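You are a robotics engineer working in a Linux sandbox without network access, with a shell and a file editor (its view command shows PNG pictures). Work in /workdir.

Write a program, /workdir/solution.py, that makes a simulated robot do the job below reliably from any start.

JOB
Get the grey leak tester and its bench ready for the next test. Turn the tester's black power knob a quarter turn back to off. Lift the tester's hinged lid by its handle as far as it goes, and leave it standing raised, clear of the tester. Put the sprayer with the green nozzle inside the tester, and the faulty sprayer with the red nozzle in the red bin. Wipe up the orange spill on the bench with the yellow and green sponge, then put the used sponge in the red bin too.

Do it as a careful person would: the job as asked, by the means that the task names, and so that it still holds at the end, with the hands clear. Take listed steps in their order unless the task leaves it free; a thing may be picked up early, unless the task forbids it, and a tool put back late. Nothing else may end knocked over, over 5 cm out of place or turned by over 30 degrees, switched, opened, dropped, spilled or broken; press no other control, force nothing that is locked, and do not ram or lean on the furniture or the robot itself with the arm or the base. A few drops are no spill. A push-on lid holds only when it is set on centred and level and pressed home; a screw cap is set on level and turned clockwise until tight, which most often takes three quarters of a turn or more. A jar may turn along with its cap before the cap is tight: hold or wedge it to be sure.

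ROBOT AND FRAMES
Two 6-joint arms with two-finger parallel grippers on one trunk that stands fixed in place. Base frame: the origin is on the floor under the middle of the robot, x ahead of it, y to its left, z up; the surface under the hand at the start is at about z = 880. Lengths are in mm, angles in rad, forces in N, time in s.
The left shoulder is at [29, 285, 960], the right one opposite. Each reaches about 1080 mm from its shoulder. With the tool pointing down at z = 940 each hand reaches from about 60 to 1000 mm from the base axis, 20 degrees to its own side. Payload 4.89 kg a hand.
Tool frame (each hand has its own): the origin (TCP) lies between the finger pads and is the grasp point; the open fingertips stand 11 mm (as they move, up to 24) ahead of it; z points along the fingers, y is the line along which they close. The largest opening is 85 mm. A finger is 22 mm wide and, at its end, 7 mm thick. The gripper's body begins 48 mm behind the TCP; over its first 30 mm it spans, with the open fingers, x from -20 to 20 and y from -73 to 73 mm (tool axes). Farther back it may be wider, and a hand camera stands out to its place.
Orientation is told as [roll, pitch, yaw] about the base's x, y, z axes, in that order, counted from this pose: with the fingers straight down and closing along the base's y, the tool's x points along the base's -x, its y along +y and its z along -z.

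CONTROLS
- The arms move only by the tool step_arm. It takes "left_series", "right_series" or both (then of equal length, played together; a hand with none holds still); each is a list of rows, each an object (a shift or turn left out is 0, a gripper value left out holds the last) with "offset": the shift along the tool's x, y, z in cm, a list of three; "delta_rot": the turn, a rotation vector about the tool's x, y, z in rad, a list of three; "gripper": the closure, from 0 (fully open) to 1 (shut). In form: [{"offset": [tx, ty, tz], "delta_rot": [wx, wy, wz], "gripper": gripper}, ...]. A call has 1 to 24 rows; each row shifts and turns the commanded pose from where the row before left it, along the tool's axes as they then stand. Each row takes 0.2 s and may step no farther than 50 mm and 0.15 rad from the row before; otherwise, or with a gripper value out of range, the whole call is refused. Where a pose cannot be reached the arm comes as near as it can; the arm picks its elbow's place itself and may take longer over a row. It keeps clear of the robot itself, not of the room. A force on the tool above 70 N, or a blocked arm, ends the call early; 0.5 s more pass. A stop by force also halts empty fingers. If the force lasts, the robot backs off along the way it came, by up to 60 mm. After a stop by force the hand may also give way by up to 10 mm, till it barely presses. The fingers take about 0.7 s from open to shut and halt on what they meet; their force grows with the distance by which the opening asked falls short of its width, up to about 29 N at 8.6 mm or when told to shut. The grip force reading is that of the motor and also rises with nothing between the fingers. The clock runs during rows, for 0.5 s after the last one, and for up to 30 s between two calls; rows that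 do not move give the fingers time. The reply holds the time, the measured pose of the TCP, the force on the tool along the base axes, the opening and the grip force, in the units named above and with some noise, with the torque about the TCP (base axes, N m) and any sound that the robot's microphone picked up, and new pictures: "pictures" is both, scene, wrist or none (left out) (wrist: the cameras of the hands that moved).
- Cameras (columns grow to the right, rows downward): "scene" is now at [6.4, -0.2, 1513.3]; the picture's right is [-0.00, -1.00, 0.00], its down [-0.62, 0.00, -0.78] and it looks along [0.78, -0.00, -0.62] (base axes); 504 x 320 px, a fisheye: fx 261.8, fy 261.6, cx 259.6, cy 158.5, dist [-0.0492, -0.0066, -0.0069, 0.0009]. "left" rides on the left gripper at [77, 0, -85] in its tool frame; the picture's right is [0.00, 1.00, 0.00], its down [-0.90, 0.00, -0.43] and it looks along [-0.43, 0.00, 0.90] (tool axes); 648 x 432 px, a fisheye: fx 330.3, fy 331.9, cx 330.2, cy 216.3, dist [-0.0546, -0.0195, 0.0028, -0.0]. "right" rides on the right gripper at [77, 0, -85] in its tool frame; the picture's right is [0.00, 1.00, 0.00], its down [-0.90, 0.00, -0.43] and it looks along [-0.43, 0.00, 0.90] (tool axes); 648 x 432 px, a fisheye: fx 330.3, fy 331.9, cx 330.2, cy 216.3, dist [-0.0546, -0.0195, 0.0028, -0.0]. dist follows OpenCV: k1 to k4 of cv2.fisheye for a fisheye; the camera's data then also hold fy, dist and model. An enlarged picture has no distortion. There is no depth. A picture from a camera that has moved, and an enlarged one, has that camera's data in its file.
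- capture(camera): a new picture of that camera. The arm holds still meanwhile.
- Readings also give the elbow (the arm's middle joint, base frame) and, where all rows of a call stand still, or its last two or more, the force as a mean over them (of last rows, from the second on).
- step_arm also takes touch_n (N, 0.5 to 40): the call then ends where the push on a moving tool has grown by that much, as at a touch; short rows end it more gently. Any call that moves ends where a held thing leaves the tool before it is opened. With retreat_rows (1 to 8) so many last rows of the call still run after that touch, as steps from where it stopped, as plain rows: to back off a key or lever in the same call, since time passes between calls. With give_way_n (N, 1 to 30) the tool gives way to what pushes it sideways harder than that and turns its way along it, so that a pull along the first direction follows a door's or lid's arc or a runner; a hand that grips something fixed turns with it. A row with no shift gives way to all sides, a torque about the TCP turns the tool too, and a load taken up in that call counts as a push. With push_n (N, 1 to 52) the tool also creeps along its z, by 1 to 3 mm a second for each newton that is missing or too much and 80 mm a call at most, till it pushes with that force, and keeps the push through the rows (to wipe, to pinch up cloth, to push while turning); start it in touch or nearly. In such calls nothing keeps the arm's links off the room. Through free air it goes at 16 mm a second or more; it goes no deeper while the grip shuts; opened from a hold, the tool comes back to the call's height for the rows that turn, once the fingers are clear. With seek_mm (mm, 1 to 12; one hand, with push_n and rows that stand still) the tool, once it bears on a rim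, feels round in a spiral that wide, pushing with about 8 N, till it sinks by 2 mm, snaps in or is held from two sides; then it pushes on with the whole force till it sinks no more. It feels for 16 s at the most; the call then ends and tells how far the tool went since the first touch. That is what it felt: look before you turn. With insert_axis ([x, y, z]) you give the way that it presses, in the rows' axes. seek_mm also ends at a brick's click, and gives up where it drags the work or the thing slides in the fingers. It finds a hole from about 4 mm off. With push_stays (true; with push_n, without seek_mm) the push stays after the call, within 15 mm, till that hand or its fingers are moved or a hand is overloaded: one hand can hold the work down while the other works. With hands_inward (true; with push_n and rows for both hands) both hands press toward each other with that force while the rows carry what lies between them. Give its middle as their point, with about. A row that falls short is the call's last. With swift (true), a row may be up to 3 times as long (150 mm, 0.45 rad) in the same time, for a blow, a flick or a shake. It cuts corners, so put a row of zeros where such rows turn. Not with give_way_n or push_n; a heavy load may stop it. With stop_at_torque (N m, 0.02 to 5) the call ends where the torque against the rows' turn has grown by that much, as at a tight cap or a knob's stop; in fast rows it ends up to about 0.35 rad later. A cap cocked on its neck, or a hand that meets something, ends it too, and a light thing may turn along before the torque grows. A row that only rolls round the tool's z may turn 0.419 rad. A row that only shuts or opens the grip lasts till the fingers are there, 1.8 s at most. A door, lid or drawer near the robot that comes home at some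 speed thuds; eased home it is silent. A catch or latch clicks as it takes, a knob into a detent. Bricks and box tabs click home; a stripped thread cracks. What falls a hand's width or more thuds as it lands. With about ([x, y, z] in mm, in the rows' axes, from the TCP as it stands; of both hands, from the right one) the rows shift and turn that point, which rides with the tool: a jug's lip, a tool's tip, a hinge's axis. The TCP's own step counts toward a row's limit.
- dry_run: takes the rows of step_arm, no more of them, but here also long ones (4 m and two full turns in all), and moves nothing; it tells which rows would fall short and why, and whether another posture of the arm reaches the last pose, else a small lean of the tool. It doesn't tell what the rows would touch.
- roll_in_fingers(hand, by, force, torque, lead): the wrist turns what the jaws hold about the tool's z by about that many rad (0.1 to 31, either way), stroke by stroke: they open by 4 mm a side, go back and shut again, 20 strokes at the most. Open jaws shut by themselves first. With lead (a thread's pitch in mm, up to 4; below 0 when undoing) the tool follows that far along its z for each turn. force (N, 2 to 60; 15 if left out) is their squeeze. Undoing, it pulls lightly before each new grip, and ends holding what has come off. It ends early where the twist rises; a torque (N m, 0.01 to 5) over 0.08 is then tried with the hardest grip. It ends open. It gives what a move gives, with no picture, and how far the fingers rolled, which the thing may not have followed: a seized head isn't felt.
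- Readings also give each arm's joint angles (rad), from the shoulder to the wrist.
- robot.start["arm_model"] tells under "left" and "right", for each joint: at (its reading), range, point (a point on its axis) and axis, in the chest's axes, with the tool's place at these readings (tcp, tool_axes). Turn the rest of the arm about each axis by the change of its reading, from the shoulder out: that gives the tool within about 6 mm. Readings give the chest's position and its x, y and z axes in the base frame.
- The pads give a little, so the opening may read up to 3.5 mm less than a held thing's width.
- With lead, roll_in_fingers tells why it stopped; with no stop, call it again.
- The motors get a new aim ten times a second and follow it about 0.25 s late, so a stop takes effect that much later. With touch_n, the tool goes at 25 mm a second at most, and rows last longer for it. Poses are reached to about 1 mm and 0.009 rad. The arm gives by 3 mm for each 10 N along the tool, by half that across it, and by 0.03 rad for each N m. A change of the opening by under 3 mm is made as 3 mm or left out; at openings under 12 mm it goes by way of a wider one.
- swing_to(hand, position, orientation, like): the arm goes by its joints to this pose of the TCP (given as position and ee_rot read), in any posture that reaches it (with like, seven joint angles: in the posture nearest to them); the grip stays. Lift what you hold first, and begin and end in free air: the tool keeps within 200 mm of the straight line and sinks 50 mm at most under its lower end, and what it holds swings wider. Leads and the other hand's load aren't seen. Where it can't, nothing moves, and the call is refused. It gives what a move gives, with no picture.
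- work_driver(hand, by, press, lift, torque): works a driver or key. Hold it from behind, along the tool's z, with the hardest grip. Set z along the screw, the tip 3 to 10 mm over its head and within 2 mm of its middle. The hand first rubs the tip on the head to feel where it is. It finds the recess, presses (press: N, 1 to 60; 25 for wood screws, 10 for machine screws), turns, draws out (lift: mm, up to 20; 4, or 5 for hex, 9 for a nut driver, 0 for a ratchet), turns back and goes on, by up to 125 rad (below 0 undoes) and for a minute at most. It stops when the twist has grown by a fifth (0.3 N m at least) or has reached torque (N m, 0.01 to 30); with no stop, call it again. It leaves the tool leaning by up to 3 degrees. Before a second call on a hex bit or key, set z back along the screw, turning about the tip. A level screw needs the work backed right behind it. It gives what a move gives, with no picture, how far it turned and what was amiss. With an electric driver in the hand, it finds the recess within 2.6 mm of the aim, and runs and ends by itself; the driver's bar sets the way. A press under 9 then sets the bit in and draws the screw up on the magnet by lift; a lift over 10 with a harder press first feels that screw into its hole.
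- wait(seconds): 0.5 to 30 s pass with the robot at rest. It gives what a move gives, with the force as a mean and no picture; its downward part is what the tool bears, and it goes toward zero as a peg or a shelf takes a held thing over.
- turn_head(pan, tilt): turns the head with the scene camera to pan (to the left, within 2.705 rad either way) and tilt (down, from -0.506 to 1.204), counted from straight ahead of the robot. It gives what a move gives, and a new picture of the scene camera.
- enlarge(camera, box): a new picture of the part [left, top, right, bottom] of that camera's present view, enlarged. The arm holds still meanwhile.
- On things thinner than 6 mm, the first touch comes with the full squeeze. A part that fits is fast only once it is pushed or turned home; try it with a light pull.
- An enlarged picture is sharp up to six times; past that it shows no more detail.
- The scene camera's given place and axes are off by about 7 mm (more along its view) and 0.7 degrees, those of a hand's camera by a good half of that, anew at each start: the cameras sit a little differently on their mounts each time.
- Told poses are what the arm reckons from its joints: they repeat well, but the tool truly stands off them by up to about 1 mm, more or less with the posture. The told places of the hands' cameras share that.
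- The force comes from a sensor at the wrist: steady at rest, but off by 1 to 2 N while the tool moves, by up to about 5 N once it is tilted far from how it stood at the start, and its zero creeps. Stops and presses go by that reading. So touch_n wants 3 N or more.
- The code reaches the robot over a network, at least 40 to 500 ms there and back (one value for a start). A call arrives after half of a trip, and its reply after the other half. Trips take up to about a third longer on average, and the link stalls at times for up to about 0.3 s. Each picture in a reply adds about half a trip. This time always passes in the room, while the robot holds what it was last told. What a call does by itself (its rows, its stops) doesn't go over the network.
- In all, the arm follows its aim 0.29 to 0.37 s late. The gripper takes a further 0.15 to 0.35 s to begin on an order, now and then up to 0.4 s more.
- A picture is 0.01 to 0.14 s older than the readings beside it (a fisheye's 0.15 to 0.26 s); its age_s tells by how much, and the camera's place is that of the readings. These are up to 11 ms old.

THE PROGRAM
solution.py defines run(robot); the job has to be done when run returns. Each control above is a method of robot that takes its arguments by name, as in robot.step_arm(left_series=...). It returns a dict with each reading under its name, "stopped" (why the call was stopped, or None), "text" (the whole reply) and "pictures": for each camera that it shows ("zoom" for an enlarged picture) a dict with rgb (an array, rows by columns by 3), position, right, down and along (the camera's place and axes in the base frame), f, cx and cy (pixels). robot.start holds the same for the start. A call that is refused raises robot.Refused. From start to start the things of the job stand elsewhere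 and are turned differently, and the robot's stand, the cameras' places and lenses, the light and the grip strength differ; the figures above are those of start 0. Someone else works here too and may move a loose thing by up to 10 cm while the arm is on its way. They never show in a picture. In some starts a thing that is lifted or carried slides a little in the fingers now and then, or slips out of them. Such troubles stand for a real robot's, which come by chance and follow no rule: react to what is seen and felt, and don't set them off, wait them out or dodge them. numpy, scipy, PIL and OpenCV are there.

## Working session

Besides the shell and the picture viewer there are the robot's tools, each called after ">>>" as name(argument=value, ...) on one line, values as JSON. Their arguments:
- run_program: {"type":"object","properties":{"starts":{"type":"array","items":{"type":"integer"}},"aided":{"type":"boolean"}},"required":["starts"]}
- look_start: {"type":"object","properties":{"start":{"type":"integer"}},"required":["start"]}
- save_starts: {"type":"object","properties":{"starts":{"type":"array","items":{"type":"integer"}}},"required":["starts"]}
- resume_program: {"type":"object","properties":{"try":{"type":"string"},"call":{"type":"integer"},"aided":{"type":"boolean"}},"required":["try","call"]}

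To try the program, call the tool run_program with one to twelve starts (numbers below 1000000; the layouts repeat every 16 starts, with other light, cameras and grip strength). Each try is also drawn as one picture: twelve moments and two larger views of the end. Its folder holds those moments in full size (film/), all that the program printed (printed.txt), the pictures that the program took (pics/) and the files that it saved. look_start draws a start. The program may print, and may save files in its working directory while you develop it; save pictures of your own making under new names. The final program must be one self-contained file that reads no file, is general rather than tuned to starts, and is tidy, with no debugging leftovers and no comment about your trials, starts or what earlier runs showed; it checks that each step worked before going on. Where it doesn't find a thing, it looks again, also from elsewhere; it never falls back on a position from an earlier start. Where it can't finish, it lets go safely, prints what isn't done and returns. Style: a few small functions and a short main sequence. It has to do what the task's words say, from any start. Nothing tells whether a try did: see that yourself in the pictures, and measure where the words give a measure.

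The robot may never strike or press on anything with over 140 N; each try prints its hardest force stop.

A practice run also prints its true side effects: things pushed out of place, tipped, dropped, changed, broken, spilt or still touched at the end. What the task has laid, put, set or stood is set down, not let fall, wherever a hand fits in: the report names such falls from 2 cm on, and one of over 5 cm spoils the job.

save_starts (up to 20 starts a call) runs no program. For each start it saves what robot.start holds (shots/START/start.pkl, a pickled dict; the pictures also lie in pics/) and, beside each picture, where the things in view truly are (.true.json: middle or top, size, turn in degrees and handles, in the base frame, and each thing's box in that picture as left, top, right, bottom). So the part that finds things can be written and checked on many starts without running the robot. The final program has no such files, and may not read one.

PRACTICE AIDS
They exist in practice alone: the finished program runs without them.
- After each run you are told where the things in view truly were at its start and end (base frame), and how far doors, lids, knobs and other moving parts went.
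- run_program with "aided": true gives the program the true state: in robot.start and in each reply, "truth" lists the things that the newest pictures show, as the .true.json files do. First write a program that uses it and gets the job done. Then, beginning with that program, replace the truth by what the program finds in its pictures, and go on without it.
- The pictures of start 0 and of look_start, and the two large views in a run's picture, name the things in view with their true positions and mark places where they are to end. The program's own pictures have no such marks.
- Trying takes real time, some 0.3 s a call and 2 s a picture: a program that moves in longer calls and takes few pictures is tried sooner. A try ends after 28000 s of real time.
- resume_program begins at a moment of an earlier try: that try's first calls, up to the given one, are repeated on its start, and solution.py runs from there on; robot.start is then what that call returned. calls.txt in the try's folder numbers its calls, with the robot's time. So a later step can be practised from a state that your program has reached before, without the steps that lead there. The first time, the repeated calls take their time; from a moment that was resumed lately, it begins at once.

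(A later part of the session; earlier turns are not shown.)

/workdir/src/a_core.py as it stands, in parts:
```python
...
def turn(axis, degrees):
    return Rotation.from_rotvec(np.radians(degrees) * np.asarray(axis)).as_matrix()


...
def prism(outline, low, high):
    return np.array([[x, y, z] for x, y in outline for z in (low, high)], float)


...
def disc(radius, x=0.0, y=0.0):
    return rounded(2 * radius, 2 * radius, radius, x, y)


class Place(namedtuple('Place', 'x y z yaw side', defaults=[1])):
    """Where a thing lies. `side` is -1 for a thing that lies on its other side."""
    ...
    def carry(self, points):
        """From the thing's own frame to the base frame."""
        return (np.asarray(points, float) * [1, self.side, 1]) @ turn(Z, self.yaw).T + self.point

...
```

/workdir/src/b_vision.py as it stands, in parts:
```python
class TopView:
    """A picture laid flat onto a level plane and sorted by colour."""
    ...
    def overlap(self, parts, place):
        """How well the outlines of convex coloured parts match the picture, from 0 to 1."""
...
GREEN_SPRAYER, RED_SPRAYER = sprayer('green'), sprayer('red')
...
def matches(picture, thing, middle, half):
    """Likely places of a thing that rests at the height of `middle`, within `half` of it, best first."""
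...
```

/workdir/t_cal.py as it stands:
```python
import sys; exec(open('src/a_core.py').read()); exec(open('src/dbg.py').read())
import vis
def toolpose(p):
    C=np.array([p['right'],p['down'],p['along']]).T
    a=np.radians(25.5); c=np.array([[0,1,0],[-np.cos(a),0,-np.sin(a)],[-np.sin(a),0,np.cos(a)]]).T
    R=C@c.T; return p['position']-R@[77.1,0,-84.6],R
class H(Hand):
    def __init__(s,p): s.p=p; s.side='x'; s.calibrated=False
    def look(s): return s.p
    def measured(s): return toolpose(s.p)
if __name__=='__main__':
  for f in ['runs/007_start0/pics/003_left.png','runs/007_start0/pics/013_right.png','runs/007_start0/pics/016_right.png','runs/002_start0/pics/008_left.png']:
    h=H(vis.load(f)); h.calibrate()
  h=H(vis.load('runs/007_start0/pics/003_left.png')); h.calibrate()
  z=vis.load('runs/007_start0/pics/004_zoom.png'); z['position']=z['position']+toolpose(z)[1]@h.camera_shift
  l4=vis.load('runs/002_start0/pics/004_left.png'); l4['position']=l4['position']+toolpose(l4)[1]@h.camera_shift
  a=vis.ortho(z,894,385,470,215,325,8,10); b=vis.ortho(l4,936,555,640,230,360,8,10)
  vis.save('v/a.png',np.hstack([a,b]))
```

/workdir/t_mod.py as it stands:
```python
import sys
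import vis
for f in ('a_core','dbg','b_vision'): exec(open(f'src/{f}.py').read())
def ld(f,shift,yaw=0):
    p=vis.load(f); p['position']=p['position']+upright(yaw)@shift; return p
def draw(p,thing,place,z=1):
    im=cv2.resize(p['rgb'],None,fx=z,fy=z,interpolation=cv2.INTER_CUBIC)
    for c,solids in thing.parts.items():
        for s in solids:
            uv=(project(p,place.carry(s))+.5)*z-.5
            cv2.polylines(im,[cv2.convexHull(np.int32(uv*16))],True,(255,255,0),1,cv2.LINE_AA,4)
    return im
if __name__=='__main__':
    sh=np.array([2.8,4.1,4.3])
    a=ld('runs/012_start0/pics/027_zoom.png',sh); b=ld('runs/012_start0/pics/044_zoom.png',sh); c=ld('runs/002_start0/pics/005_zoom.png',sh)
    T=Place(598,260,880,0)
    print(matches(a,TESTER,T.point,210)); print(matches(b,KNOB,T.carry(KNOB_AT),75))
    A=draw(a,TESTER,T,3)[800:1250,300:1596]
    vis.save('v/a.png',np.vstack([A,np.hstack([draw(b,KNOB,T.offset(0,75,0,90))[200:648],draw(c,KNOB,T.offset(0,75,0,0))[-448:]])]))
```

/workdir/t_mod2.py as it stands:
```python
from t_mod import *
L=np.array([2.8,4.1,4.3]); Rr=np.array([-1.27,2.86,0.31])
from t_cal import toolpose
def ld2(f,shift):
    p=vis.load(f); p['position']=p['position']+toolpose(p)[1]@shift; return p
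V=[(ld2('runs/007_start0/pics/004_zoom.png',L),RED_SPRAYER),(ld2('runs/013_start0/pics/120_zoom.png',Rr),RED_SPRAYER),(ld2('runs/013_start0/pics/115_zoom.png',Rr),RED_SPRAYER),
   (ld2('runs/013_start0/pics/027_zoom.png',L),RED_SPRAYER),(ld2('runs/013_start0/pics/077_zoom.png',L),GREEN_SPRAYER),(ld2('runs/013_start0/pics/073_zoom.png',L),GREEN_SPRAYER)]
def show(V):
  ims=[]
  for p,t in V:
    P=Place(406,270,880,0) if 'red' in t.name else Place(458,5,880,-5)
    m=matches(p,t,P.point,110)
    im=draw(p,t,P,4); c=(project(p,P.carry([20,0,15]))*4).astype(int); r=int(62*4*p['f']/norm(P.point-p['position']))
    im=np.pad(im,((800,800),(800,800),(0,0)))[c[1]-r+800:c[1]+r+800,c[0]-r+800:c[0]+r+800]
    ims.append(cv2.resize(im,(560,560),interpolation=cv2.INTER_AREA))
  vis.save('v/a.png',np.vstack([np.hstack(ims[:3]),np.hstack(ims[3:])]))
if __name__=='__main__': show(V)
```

View /workdir/v/a.png

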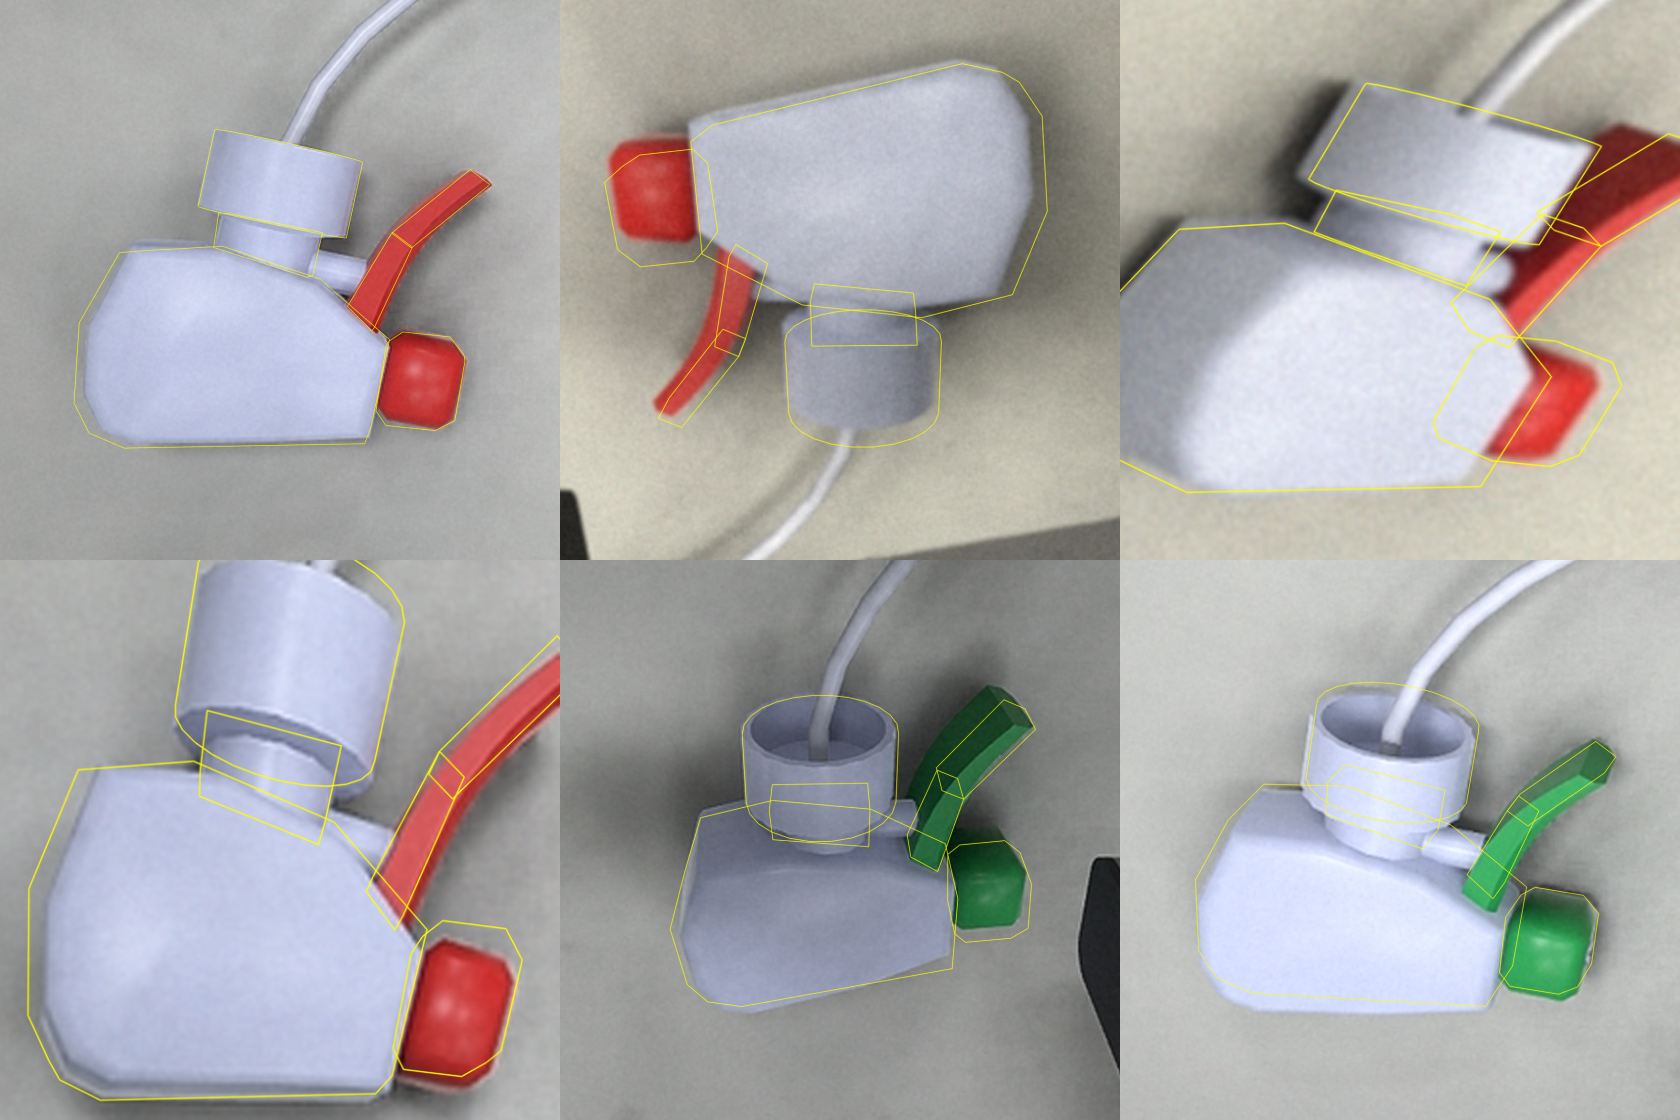

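```bash
cd /workdir && cat > t_fit.py <<'E'
from t_mod2 import *
import t_mod
V+= [(ld2('runs/008_start0/pics/021_zoom.png',Rr),RED_SPRAYER),(ld2('runs/012_start0/pics/012_zoom.png',L),RED_SPRAYER),(ld2('runs/009_start0/pics/'+sorted(f for f in __import__('os').listdir('runs/009_start0/pics') if f.endswith('png'))[0],Rr),RED_SPRAYER)]
views=[]
for p,t in V:
    P=Place(406,270,880,0) if 'red' in t.name else Place(458.1,4.7,880,-5)
    views.append((TopView(p,P.carry([22,3,14]),70,0.5),P,'red' if 'red' in t.name else 'green'))
base=dict(nozzle=[(50, 32), (49, 22), (46, 20), (33, 22), (31, 25), (32, 35), (36, 38), (48, 36)],
 trig=[(30, 19), (25, 14), (10, 23), (13, 27),(-3, 39), (0, 43)],
 head=[(52, 18), (53, -30), (50, -37), (44, -40), (28, -39), (14, -31), (13, -14), (20, 7), (33, 22)],
 z=[(5,17),(5,18),(5,24),(14.5,15)],c=[(0,0)],neck=[(13, -13), (19, 6), (10, 8), (6, -12)])
keys=list(base); v=np.vstack([base[k] for k in keys]).astype(float); idx=np.cumsum([len(base[k]) for k in keys])[:-1]
def model(v,colour):
    n,t,h,z,c,k=np.split(v,idx)
    collar=np.array([turn(Z,-12)@[x,y,zz] for y,zz in disc(z[3][1],0,z[3][0]) for x in (-8,8)])+[*c[0],0]
    return {colour:[prism(n,*z[0]),prism(t[:4],*z[1]),prism(t[2:],*z[1])],'pale':[prism(h,*z[2]),collar,prism(k,8,20)]}
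def sc(v): return np.mean([w.overlap(model(v,c),P) for w,P,c in views])
best=sc(v); print(best)
for step in (2,1,1,.5,.5):
    for i in range(len(v)):
        for j in (0,1):
            for s in (step,-step):
                u=v.copy(); u[i,j]+=s; b=sc(u)
                if b>best+2e-4: v,best=u,b; break
    print(step,best)
for k,a in zip(keys,np.split(v,idx)): print(k,[tuple(x) for x in a.tolist()])
V2=[(p,t._replace(parts=model(v,'red' if 'red' in t.name else 'green'))) for p,t in V]
for p,t in V2[6:]: matches(p,t,np.array([406,270,880.]),110)
show(V2[:6])
E
time python t_fit.py
```

```text
0.8575353188119251
2 0.8934541862576589
1 0.8985224265089838
1 0.8991873719934209
0.5 0.8999294098943911
0.5 0.8999294098943911
nozzle [(53.0, 33.0), (50.0, 22.0), (46.0, 22.0), (35.0, 24.0), (33.0, 27.0), (34.0, 33.0), (38.0, 37.5), (46.0, 36.0)]
trig [(30.0, 21.5), (25.0, 16.0), (11.0, 23.0), (16.0, 27.0), (-2.0, 37.0), (2.0, 43.0)]
head [(54.0, 17.0), (53.0, -30.0), (50.0, -35.0), (44.0, -38.0), (30.0, -37.0), (14.0, -30.0), (13.0, -14.0), (18.0, 7.0), (35.0, 20.0)]
z [(8.5, 17.0), (5.0, 16.0), (3.0, 24.0), (12.5, 16.0)]
c [(2.0, 0.0)]
neck [(13.0, -13.0), (19.0, 6.0), (10.0, 8.0), (6.0, -12.0)]
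match sprayer with the red nozzle 110 [0.95, 0.69] [406.4, 270.7, 880.0, -0.4, 1.0]
match sprayer with the red nozzle 110 [0.93] [406.7, 268.6, 880.0, 0.5, 1.0]
match sprayer with the red nozzle 110 [0.92, 0.73] [406.7, 271.2, 880.0, -1.5, 1.0]
match sprayer with the red nozzle 110 [0.93] [404.3, 270.0, 880.0, 0.0, 1.0]
match sprayer with the red nozzle 110 [0.93, 0.67] [406.6, 270.2, 880.0, 0.7, 1.0]
match sprayer with the red nozzle 110 [0.85, 0.74] [405.1, 270.6, 880.0, 0.5, 1.0]
match sprayer with the red nozzle 110 [0.95, 0.67] [405.2, 269.9, 880.0, 0.2, 1.0]
match sprayer with the green nozzle 110 [0.93] [456.6, 4.0, 880.0, -3.8, 1.0]
match sprayer with the green nozzle 110 [0.93] [459.2, 3.1, 880.0, -4.5, 1.0]
real	0m10.113s
user	0m10.088s
sys	0m0.281s
```

View /workdir/v/a.png

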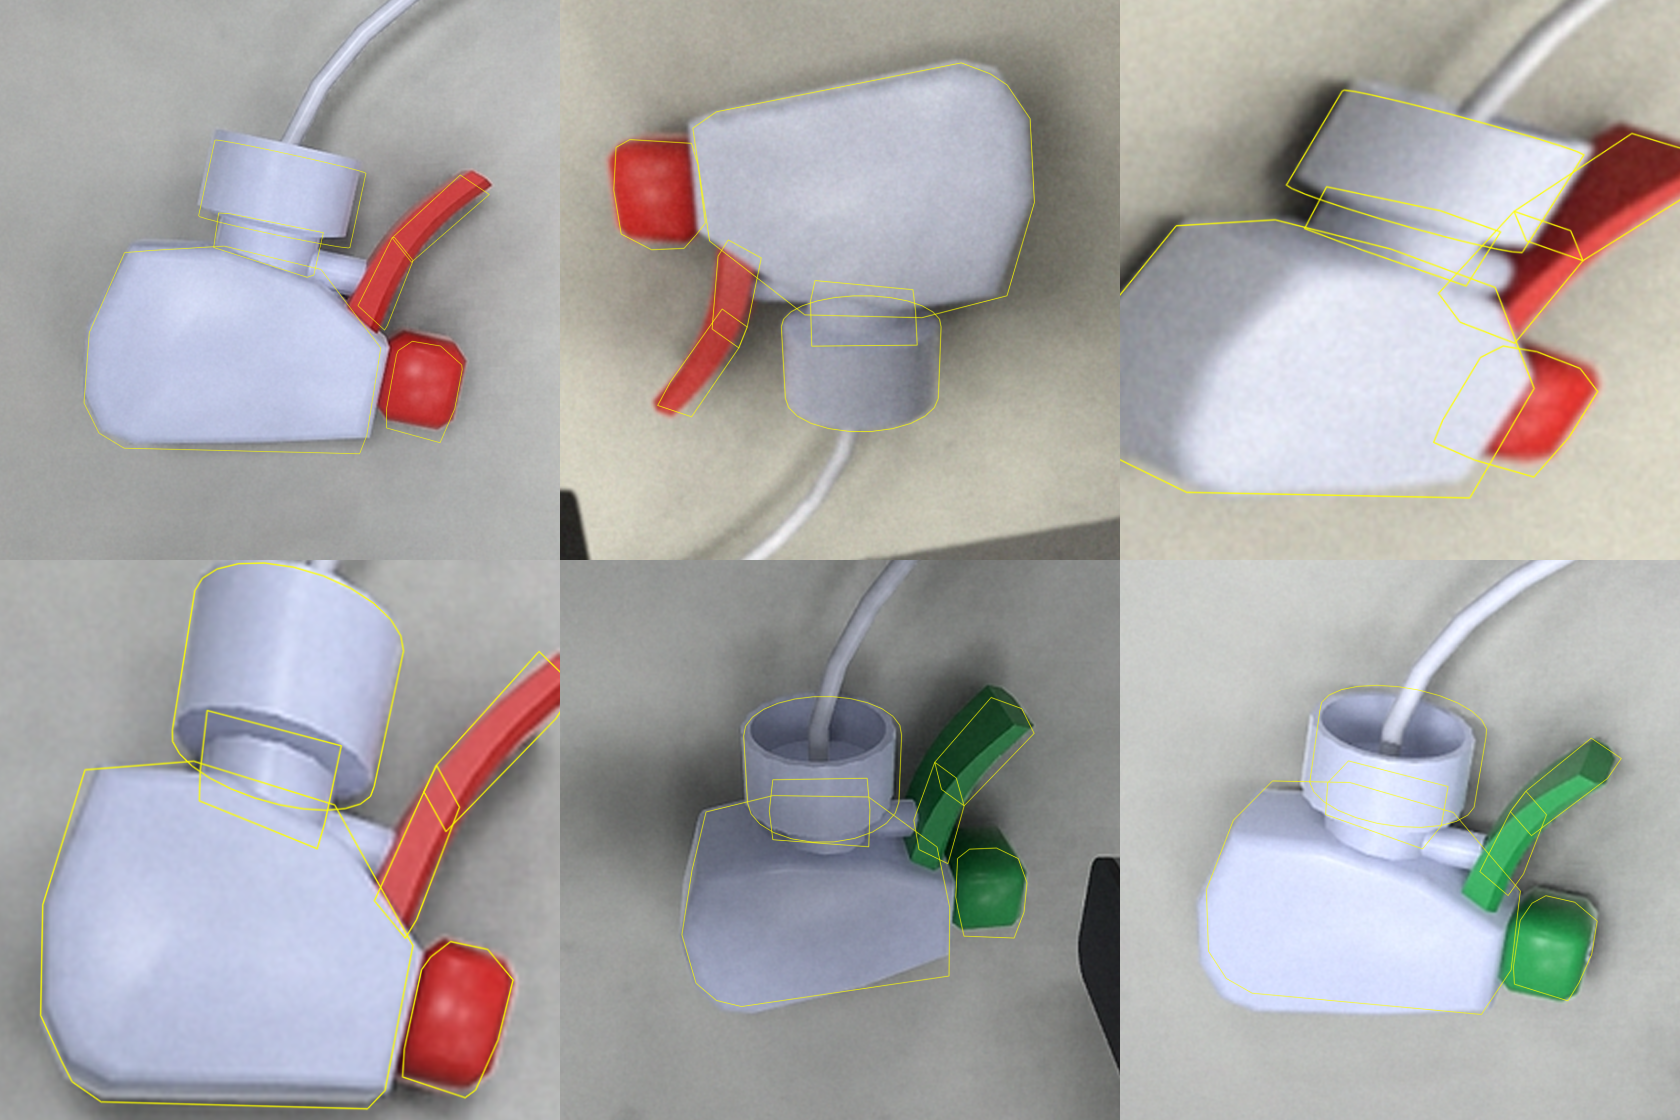

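```bash
cd /workdir && cat b.sh && cat src/a_core.py && cat src/dbg.py
```

```text
#!/bin/bash
cd /workdir; cat src/a_core.py src/dbg.py src/b_vision.py src/c_steps.py > solution.py; python -m pyflakes solution.py 2>/dev/null; python -c "import solution"
"""Gets the leak tester and its bench ready for the next test.

Lengths are in mm, angles in degrees, forces in N, all in the robot's base frame.
"""
from collections import namedtuple

import cv2
import numpy as np
from scipy.optimize import least_squares
from scipy.spatial.transform import Rotation

BENCH = 880.0
OVER_BENCH, OVER_TESTER, LOOKOUT = 1030.0, 1200.0, 1320.0
TRIES = 5
X, Y, Z = np.eye(3)
DOWN = np.diag([-1.0, 1.0, -1.0])


class Failed(Exception):
    """A step could not be done."""


class Slipped(Exception):
    """The held thing left the fingers."""


# ---------------------------------------------------------------- geometry

def turn(axis, degrees):
    return Rotation.from_rotvec(np.radians(degrees) * np.asarray(axis)).as_matrix()


def wrap(degrees, period=360):
    return (degrees + period / 2) % period - period / 2


def bearing(vector):
    return np.degrees(np.arctan2(vector[1], vector[0]))


def norm(vector):
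    return float(np.linalg.norm(vector))


def at_height(point, z):
    return np.array([point[0], point[1], z], float)


def upright(yaw):
    """Tool axes with the fingers straight down."""
    return turn(Z, yaw) @ DOWN


def leaning(axes, direction, degrees):
    """Tool axes tilted so that the fingertips swing toward a compass direction."""
    return turn(turn(Z, direction) @ Y, -degrees) @ axes


def prism(outline, low, high):
    return np.array([[x, y, z] for x, y in outline for z in (low, high)], float)


def rounded(length, width, radius, x=0.0, y=0.0):
    """Outline of a rectangle with round corners."""
    angles = np.radians(np.arange(7.5, 360, 15))
    circle = np.c_[np.cos(angles), np.sin(angles)]
    return np.sign(circle) * (np.array([length, width]) / 2 - radius) + radius * circle + [x, y]


def disc(radius, x=0.0, y=0.0):
    return rounded(2 * radius, 2 * radius, radius, x, y)


class Place(namedtuple('Place', 'x y z yaw side', defaults=[1])):
    """Where a thing lies. `side` is -1 for a thing that lies on its other side."""

    @property
    def point(self):
        return np.array(self[:3], float)

    def carry(self, points):
        """From the thing's own frame to the base frame."""
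        return (np.asarray(points, float) * [1, self.side, 1]) @ turn(Z, self.yaw).T + self.point

    def offset(self, x, y, z=0, yaw=0, side=1):
        return Place(*self.carry([x, y, z]), self.yaw + yaw, side)

    def gap(self, points, length, width):
        """How far points lie outside a rectangle round this place, seen from above."""
        local = (np.asarray(points) - self.point) @ turn(Z, self.yaw)
        return np.max(np.abs(local[..., :2]) - [length / 2, width / 2], -1)

    def same_as(self, other, period):
        return norm(self.point - other.point) < 6 and abs(wrap(self.yaw - other.yaw, period)) < 6


# ---------------------------------------------------------------- arms

class Hand:
    """One arm with its gripper and camera. Keeps track of the commanded pose."""

    def __init__(self, robot, side):
        self.robot, self.side, self.reply = robot, side, robot.start
        self.sign = 1 if side == 'left' else -1
        self.shoulder = np.add(robot.start['chest position'], robot.start['arm_model'][side]['point'][0])
        self.position, self.axes = self.measured()
        self.camera_shift = np.zeros(3)
        self.first_view = self.look(), self.position, self.axes
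        self.chamber = None
        self.taken_from = None

    def read(self, name):
        return np.array(self.reply[f'{self.side}_{name}'], float)

    def measured(self):
        return self.read('position'), Rotation.from_euler('xyz', self.read('ee_rot')).as_matrix() @ DOWN

    def heading(self, point):
        """Direction of the arm's plane when the wrist is over this point."""
        arm = point[:2] - self.shoulder[:2]
        return bearing(arm) + self.sign * np.degrees(np.arcsin(min(1, 127 / norm(arm))))

    def twist(self, position, axes):
        """How far the wrist's roll is from the middle of its range in this pose."""
        return abs(self._unwound(position, axes)[6] - self.heading(position))

    def reaches(self, position, axes):
        """Whether the elbow is still bent a little in this pose."""
        wrist = position - 242 * axes[:, 2]
        across = turn(Z, self.heading(wrist)) @ Y
        link = np.cross(across, axes[:, 2])
        arm = wrist + 100 * link / norm(link) - self.shoulder
        return norm(arm - across * (arm @ across)) < 806

    def within_reach(self, position, axes):
        """The pose, with the fingers leaning outward as far as the arm needs to get there."""
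        leans = (leaning(axes, bearing(position - self.shoulder), lean) for lean in np.arange(0, 60, 0.5))
        return position, next((lean for lean in leans if self.reaches(position, lean)), axes)

    def _unwound(self, position, axes):
        """A pose as position, lean and a yaw that lies within the wrist's range."""
        lean = np.cross(-Z, axes[:, 2])
        lean *= np.degrees(np.arccos(np.clip(-axes[2, 2], -1, 1))) / max(norm(lean), 1e-9)
        heading = self.heading(position)
        yaw = heading + wrap(bearing(-(turn(lean, -1) @ axes)[:, 0]) - heading)
        return np.r_[position, lean, yaw]

    def _divided(self, poses, step, swing):
        """The way from the commanded pose through the poses, in short steps."""
        corners = [self._unwound(*pose) for pose in [(self.position, self.axes), *poses]]
        for start, end in zip(corners, corners[1:]):
            way = end - start
            count = int(max(norm(way[:3]) / step, (norm(way[3:6]) + abs(way[6])) / swing) - 1e-3) + 1
            for pose in np.linspace(start, end, count + 1)[1:]:
                yield pose[:3], turn(pose[3:6], 1) @ upright(pose[6])

    def _play(self, rows, **options):
        self.reply = self.robot.step_arm(**{f'{self.side}_series': rows}, **options)
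        if self.reply['stopped']:
            self.position, self.axes = self.measured()
            if 'left the tool' in self.reply['stopped']:
                debug('SLIPPED', self.side, self.position, self.reply['time'])
                raise Slipped
        return self.reply['stopped']

    def move(self, *poses, step=40, swing=8, **options):
        """Goes through (position, axes) poses. Returns why it stopped short, or None."""
        way = [self.within_reach(*pose) for pose in self._divided(poses, step, swing)]
        way = list(self._divided(way, step, swing))
        for first in range(0, len(way), 24):
            rows = []
            for position, axes in way[first:first + 24]:
                rows.append({'offset': (self.axes.T @ (position - self.position) / 10).tolist(),
                             'delta_rot': Rotation.from_matrix(self.axes.T @ axes).as_rotvec().tolist()})
                self.position, self.axes = position, axes
            if self._play(rows, **options):
                return self.reply['stopped']
            if norm(self.read('position') - self.position) > 8:
                debug('SHORT', self.side, self.position, self.read('position'), self.reply['text'][:300])
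                self.position, self.axes = self.measured()
                return 'it fell short'
        return None

    def go(self, *poses, **options):
        """A move through free air, which has to arrive."""
        stopped = self.move(*poses, **options)
        if stopped:
            raise Failed(f'the {self.side} arm did not get through ({stopped})')

    def travel(self, position, axes, load=()):
        """Goes up, across and down to a pose, over the tester if the hand or its `load` would meet it."""
        outline = np.vstack([prism(disc(75), -60, 0), [100, 0, -100], *load])
        height = OVER_BENCH
        for point, way in self._divided([(position, axes)], 20, 5):
            if self.chamber and self.chamber.gap(point + outline @ way.T, 240, 310).min() < 15:
                height = OVER_TESTER
        if norm((position - self.position)[:2]) < 25 and np.trace(self.axes.T @ axes) > 2.8:
            height = BENCH
        self.go((at_height(self.position, max(height, self.position[2])), self.axes),
                (at_height(position, max(height, position[2])), axes), (position, axes))

    def park(self):
        self.travel(np.array([250, 620 * self.sign, LOOKOUT]), upright(0))

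    def grip(self, opening):
        """Drives the fingers to an opening and returns the one they reach."""
        self._play([{'gripper': 1 - opening / 85}])
        return float(self.read('grip_width'))

    def holds(self, least):
        """Whether the fingers press on something at least this wide."""
        return self.read('grip_width') > least and self.read('finger_force') > 4

    def look(self, point=None, radius=0):
        """A picture from rest: the whole view, or enlarged round a point."""
        self.reply = self.robot.wait(seconds=0.5)
        if point is None:
            picture = self.robot.capture(camera=self.side)['pictures'][self.side]
        else:
            picture = self.robot.enlarge(camera=self.side, box=self._box(point, radius))['pictures']['zoom']
        return dict(picture, position=picture['position'] + self.axes @ self.camera_shift)

    def _box(self, point, radius):
        """The part of the camera's present view that shows the surroundings of a point."""
        camera, position, axes = self.first_view
        point = position + axes @ self.axes.T @ (point - self.position)
        rows, columns = camera['rgb'].shape[:2]
        half = min(camera['f'] * np.arctan(radius / norm(point - camera['position'])), rows / 2 - 1)
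        middle = np.clip(project(camera, point), half, [columns - 1 - half, rows - 1 - half])
        return [int(value) for value in np.r_[middle - half, middle + half]]

    def calibrate(self, spots):
        """Corrects the camera's told place by where it sees the open fingertips against the bright bench."""
        backdrops = []
        for spot in spots:
            self.travel(at_height(spot, OVER_BENCH), upright(0))
            backdrops.append(self.look()['rgb'].max(2))
        camera, position, axes = self.first_view
        corners = np.array([[11, -46, 11], [11, 46, 11], [-11, -42.6, 11], [-11, 42.6, 11]])
        tips = project(camera, position + corners[:2] @ axes.T)
        seen = np.transpose([fingertip_edges(np.max(backdrops, 0), *tip) for tip in zip(tips, (1, -1))]).ravel()

        def misfit(shift):
            pixels = project(camera, position + (corners - shift) @ axes.T)
            return np.r_[np.r_[pixels[:2, 1], pixels[2:, 0]] - seen, 0.05 * shift]

        fit = least_squares(misfit, np.zeros(3))
        debug('calibrate', self.side, fit.x.round(2), fit.fun[:4].round(2))
        if norm(fit.x) < 14:
            self.camera_shift = fit.x


# ---------------------------------------------------------------- vision

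def project(picture, points):
    """Pixels at which a camera sees points."""
    offsets = np.asarray(points, float) - picture['position']
    x, y, z = (offsets @ picture[name] for name in ('right', 'down', 'along'))
    if picture.get('model') == 'fisheye':
        radius = np.hypot(x, y) + 1e-9
        angle = np.arctan2(radius, z)
        scale = angle * np.polyval([*picture['dist'][::-1], 1], angle ** 2) / radius
    else:
        scale = 1 / np.maximum(z, 1e-3)
    return np.stack([picture['cx'] + picture['f'] * x * scale,
                     picture['cy'] + picture.get('fy', picture['f']) * y * scale], -1)


def fingertip_edges(brightness, tip, inward):
    """Top row and innermost column of the dark fingertip near the pixel `tip`."""
    zoom, left, top = 4, int(tip[0]) - 45 + 5 * inward, int(tip[1]) - 35
    window = brightness[top:top + 105, left:left + 90].astype(np.float32)
    window = cv2.resize(cv2.GaussianBlur(window, (0, 0), 0.7), None, fx=zoom, fy=zoom, interpolation=cv2.INTER_CUBIC)
    dark = window < np.percentile(window, [15, 80]).mean() + 10
    _, labels, stats, _ = cv2.connectedComponentsWithStats(dark.astype(np.uint8))
    rows, columns = np.nonzero(labels == 1 + np.argmax(stats[1:, cv2.CC_STAT_AREA]))
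    inner = columns.max() + 1 if inward > 0 else columns.min()
    return top + rows.min() / zoom - 0.5, left + inner / zoom - 0.5


def debug(*a):
    print(*a)
```

```bash
cd /workdir && cat src/b_vision.py
```

```text
class TopView:
    """A picture laid flat onto a level plane and sorted by colour."""

    def __init__(self, picture, middle, half, cell):
        self.eye, self.cell = picture['position'], cell
        self.corner = np.asarray(middle, float) - [half, half, 0]
        steps = np.arange(int(2 * half / cell)) * cell
        self.points = self.corner + np.stack([*np.meshgrid(steps, steps), np.zeros((len(steps),) * 2)], -1)
        pixels = project(picture, self.points).astype(np.float32)
        rgb = cv2.GaussianBlur(picture['rgb'].astype(np.float32), (0, 0), 0.7) / bench_colour(picture['rgb'])
        rgb = cv2.remap(rgb, pixels[..., 0], pixels[..., 1], cv2.INTER_LINEAR)
        hue, saturation, value = cv2.split(cv2.cvtColor(rgb, cv2.COLOR_RGB2HSV))

        def tint(low, high, least):
            return ((hue - low) % 360 < high - low) & (saturation > least) & (value > 0.13)

        self.masks = {'red': tint(-22, 14, 0.36), 'orange': tint(16, 41, 0.22), 'green': tint(90, 168, 0.28),
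                      'sponge': tint(42, 168, 0.28), 'blue': tint(205, 250, 0.42)}
        coloured = np.any(list(self.masks.values()), 0)
        self.masks['pale'] = tint(200, 285, 0.05) & ~coloured & (value > 0.55)
        self.masks['black'] = (value < 0.36) & (value > 0) & ~coloured
        self.in_picture = value > 0
        self.open = self.in_picture & ~self.masks['black']

    def blobs(self, colour, least, most=np.inf):
        """The points of each patch of a colour whose area lies in a range, largest first."""
        mask = self.masks[colour].astype(np.uint8)
        mask = cv2.morphologyEx(mask, cv2.MORPH_CLOSE, np.ones((int(4 / self.cell) | 1,) * 2))
        _, labels, stats, _ = cv2.connectedComponentsWithStats(mask)
        areas = stats[1:, cv2.CC_STAT_AREA] * self.cell ** 2
        return [self.points[labels == 1 + index] for index in np.argsort(-areas) if least < areas[index] < most]

    def flatten(self, points):
        """Where points appear on the plane."""
        rays = points - self.eye
        return self.eye + rays * ((self.corner[2] - self.eye[2]) / rays[:, 2:])

    def overlap(self, parts, place):
        """How well the outlines of convex coloured parts match the picture, from 0 to 1."""
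        scores = []
        for colour, solids in parts.items():
            outlines = [(self.flatten(place.carry(solid)) - self.corner)[:, :2] / self.cell for solid in solids]
            outlines = [cv2.convexHull(np.int32(16 * outline)) for outline in outlines]
            zones = np.zeros(self.open.shape, np.uint8)
            cv2.polylines(zones, outlines, True, 2, int(14 / self.cell), shift=4)
            for outline in outlines:
                cv2.fillConvexPoly(zones, outline, 1, shift=4)
            _, inside, around = np.bincount(zones[self.masks[colour]], minlength=3)
            whole = np.count_nonzero(zones == 1)
            seen = np.count_nonzero((zones == 1) & (self.open | self.masks[colour]))
            scores.append(2 * inside / (max(seen, 0.6 * whole) + inside + around + 1))
        return float(np.mean(scores))


def bench_colour(rgb):
    """The colour of the light grey bench top, which fills much of every picture."""
    pixels = rgb[::4, ::4].reshape(-1, 3).astype(np.float32)
    pixels = pixels[pixels.min(1) > 0.7 * pixels.max(1)]
    level = pixels.sum(1)
    low, high = np.percentile(level, [55, 90])
    return np.median(pixels[(level >= low) & (level <= high)], 0)


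# A thing is known by its convex parts, listed by colour. The first colour is searched for in patches
# with an area in `patch`. `period` is the turn after which the thing looks the same.
Thing = namedtuple('Thing', 'name parts patch radius period sides least_match')


def sprayer(colour):
    """A sprayer on its side, from the middle of its collar: x to the top of the head, y to the nozzle."""
    nozzle = prism([(50, 32), (49, 22), (46, 20), (33, 22), (31, 25), (32, 35), (36, 38), (48, 36)], 9, 20)
    trigger = [prism([(30, 19), (25, 14), (10, 23), (13, 27)], 10, 18),
               prism([(13, 27), (10, 23), (-3, 39), (0, 43)], 9, 18)]
    head = prism([(52, 18), (53, -30), (50, -37), (44, -40), (28, -39), (14, -31), (13, -14), (20, 7), (33, 22)], 5, 24)
    collar = np.array([turn(Z, -12) @ [x, y, z] for y, z in disc(15.5, 0, 15.5) for x in (-8, 8)])
    neck = prism([(13, -13), (19, 6), (10, 8), (6, -12)], 10, 20)
    return Thing(f'sprayer with the {colour} nozzle', {colour: [nozzle, *trigger], 'pale': [head, collar, neck]},
                 (120, 2200), 75, 360, (1, -1), 0.55)


# The tester's frame has its origin on the bench under the blue button, with x toward the hinge.
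KNOB_PARTS = [prism(disc(19), 51, 56), prism(rounded(47, 12, 1), 56, 77)]
KNOB_AT, CHAMBER_AT, HINGE_AT = np.array([[0, 75, 0], [160, -40, 52], [277, -40, 234]])
HANDLE, LID_STOP = np.array([-210, 0, 35]), 100
TESTER = Thing('tester', {'blue': [prism(disc(14), 51, 61)], 'green': [prism(disc(7.5, -4, -100), 51, 57)],
                          'black': [part + KNOB_AT for part in KNOB_PARTS]}, (300, 1800), 140, 360, (1,), 0.55)
KNOB = Thing('power knob', {'black': KNOB_PARTS}, (700, 4000), 50, 180, (1,), 0.7)
GREEN_SPRAYER, RED_SPRAYER = sprayer('green'), sprayer('red')
BIN = Thing('red bin', {'red': [np.vstack([prism(rounded(240, 150, 22), 77, 80), prism(rounded(228, 134, 18), 1, 3)])]},
            (12000, 120000), 190, 180, (1,), 0.8)
SPONGE = Thing('sponge', {'sponge': [prism(rounded(90, 60, 7), 1, 30)]}, (3000, 14000), 90, 180, (1,), 0.82)


def refine(view, thing, place):
    """Pattern search for the best match near a place."""
    match = view.overlap(thing.parts, place)
    pivot = np.vstack([solid.mean(0) for solids in thing.parts.values() for solid in solids]).mean(0) * [1, 1, 0]
    step = 8 * view.cell
    while step > 0.3 * view.cell:
        trials = []
        for way in (step, -step):
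            turned = place._replace(yaw=place.yaw + way * 120 / thing.radius)
            x, y, _ = turned.point + place.carry(pivot) - turned.carry(pivot)
            trials += [place._replace(x=place.x + way), place._replace(y=place.y + way), turned._replace(x=x, y=y)]
        best = max((view.overlap(thing.parts, trial), trial) for trial in trials)
        if best[0] > match:
            match, place = best
        else:
            step /= 2
    return match, place


def matches(picture, thing, middle, half):
    """Likely places of a thing that rests at the height of `middle`, within `half` of it, best first."""
    colour, solids = next(iter(thing.parts.items()))
    key = np.vstack([solid.mean(0) for solid in solids]).mean(0)
    found = []
    for blob in TopView(picture, middle + key * Z, half, max(1, half / 330)).blobs(colour, *thing.patch)[:8]:
        x, y, _ = blob.mean(0)
        view = TopView(picture, blob.mean(0), 1.2 * thing.radius, thing.radius / 110)
        trials = [Place(0, 0, 0, yaw, side) for yaw in range(-90, thing.period - 90, 10) for side in thing.sides]
        trials = [Place(*([x, y, middle[2]] - trial.carry(key * [1, 1, 0])), *trial[3:]) for trial in trials]
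        match, place = refine(view, thing, max(trials, key=lambda trial: view.overlap(thing.parts, trial)))
        found.append((match, place._replace(yaw=wrap(place.yaw, thing.period))))
    found.sort(reverse=True)
    debug('match', thing.name, half, [round(m, 2) for m, _ in found], found and np.round(found[0][1], 1).tolist())
    return found


def examine(hand, thing, point):
    """The place of a thing near a point, from an enlarged picture, or None."""
    half = 1.5 * thing.radius
    found = matches(hand.look(point, half), thing, point, half)
    return found[0][1] if found and found[0][0] > thing.least_match else None


def lookouts(hand):
    """Brings the hand to one place after another from which it sees the bench, the nearest first."""
    spots = [np.array([x, y * hand.sign, LOOKOUT]) for x, y in ((340, 200), (440, -60), (480, 420), (540, 120))]
    for spot in spots:
        hand.travel(spot, upright(0))
        yield hand.look()


def find(hand, thing):
    """Searches the bench for a thing."""
    for picture in lookouts(hand):
        for _, guess in matches(picture, thing, np.array([650, -50, BENCH]), 650)[:3]:
            place = examine(hand, thing, guess.point)
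            if place:
                return place
    raise Failed(f'the {thing.name} was not found')
```

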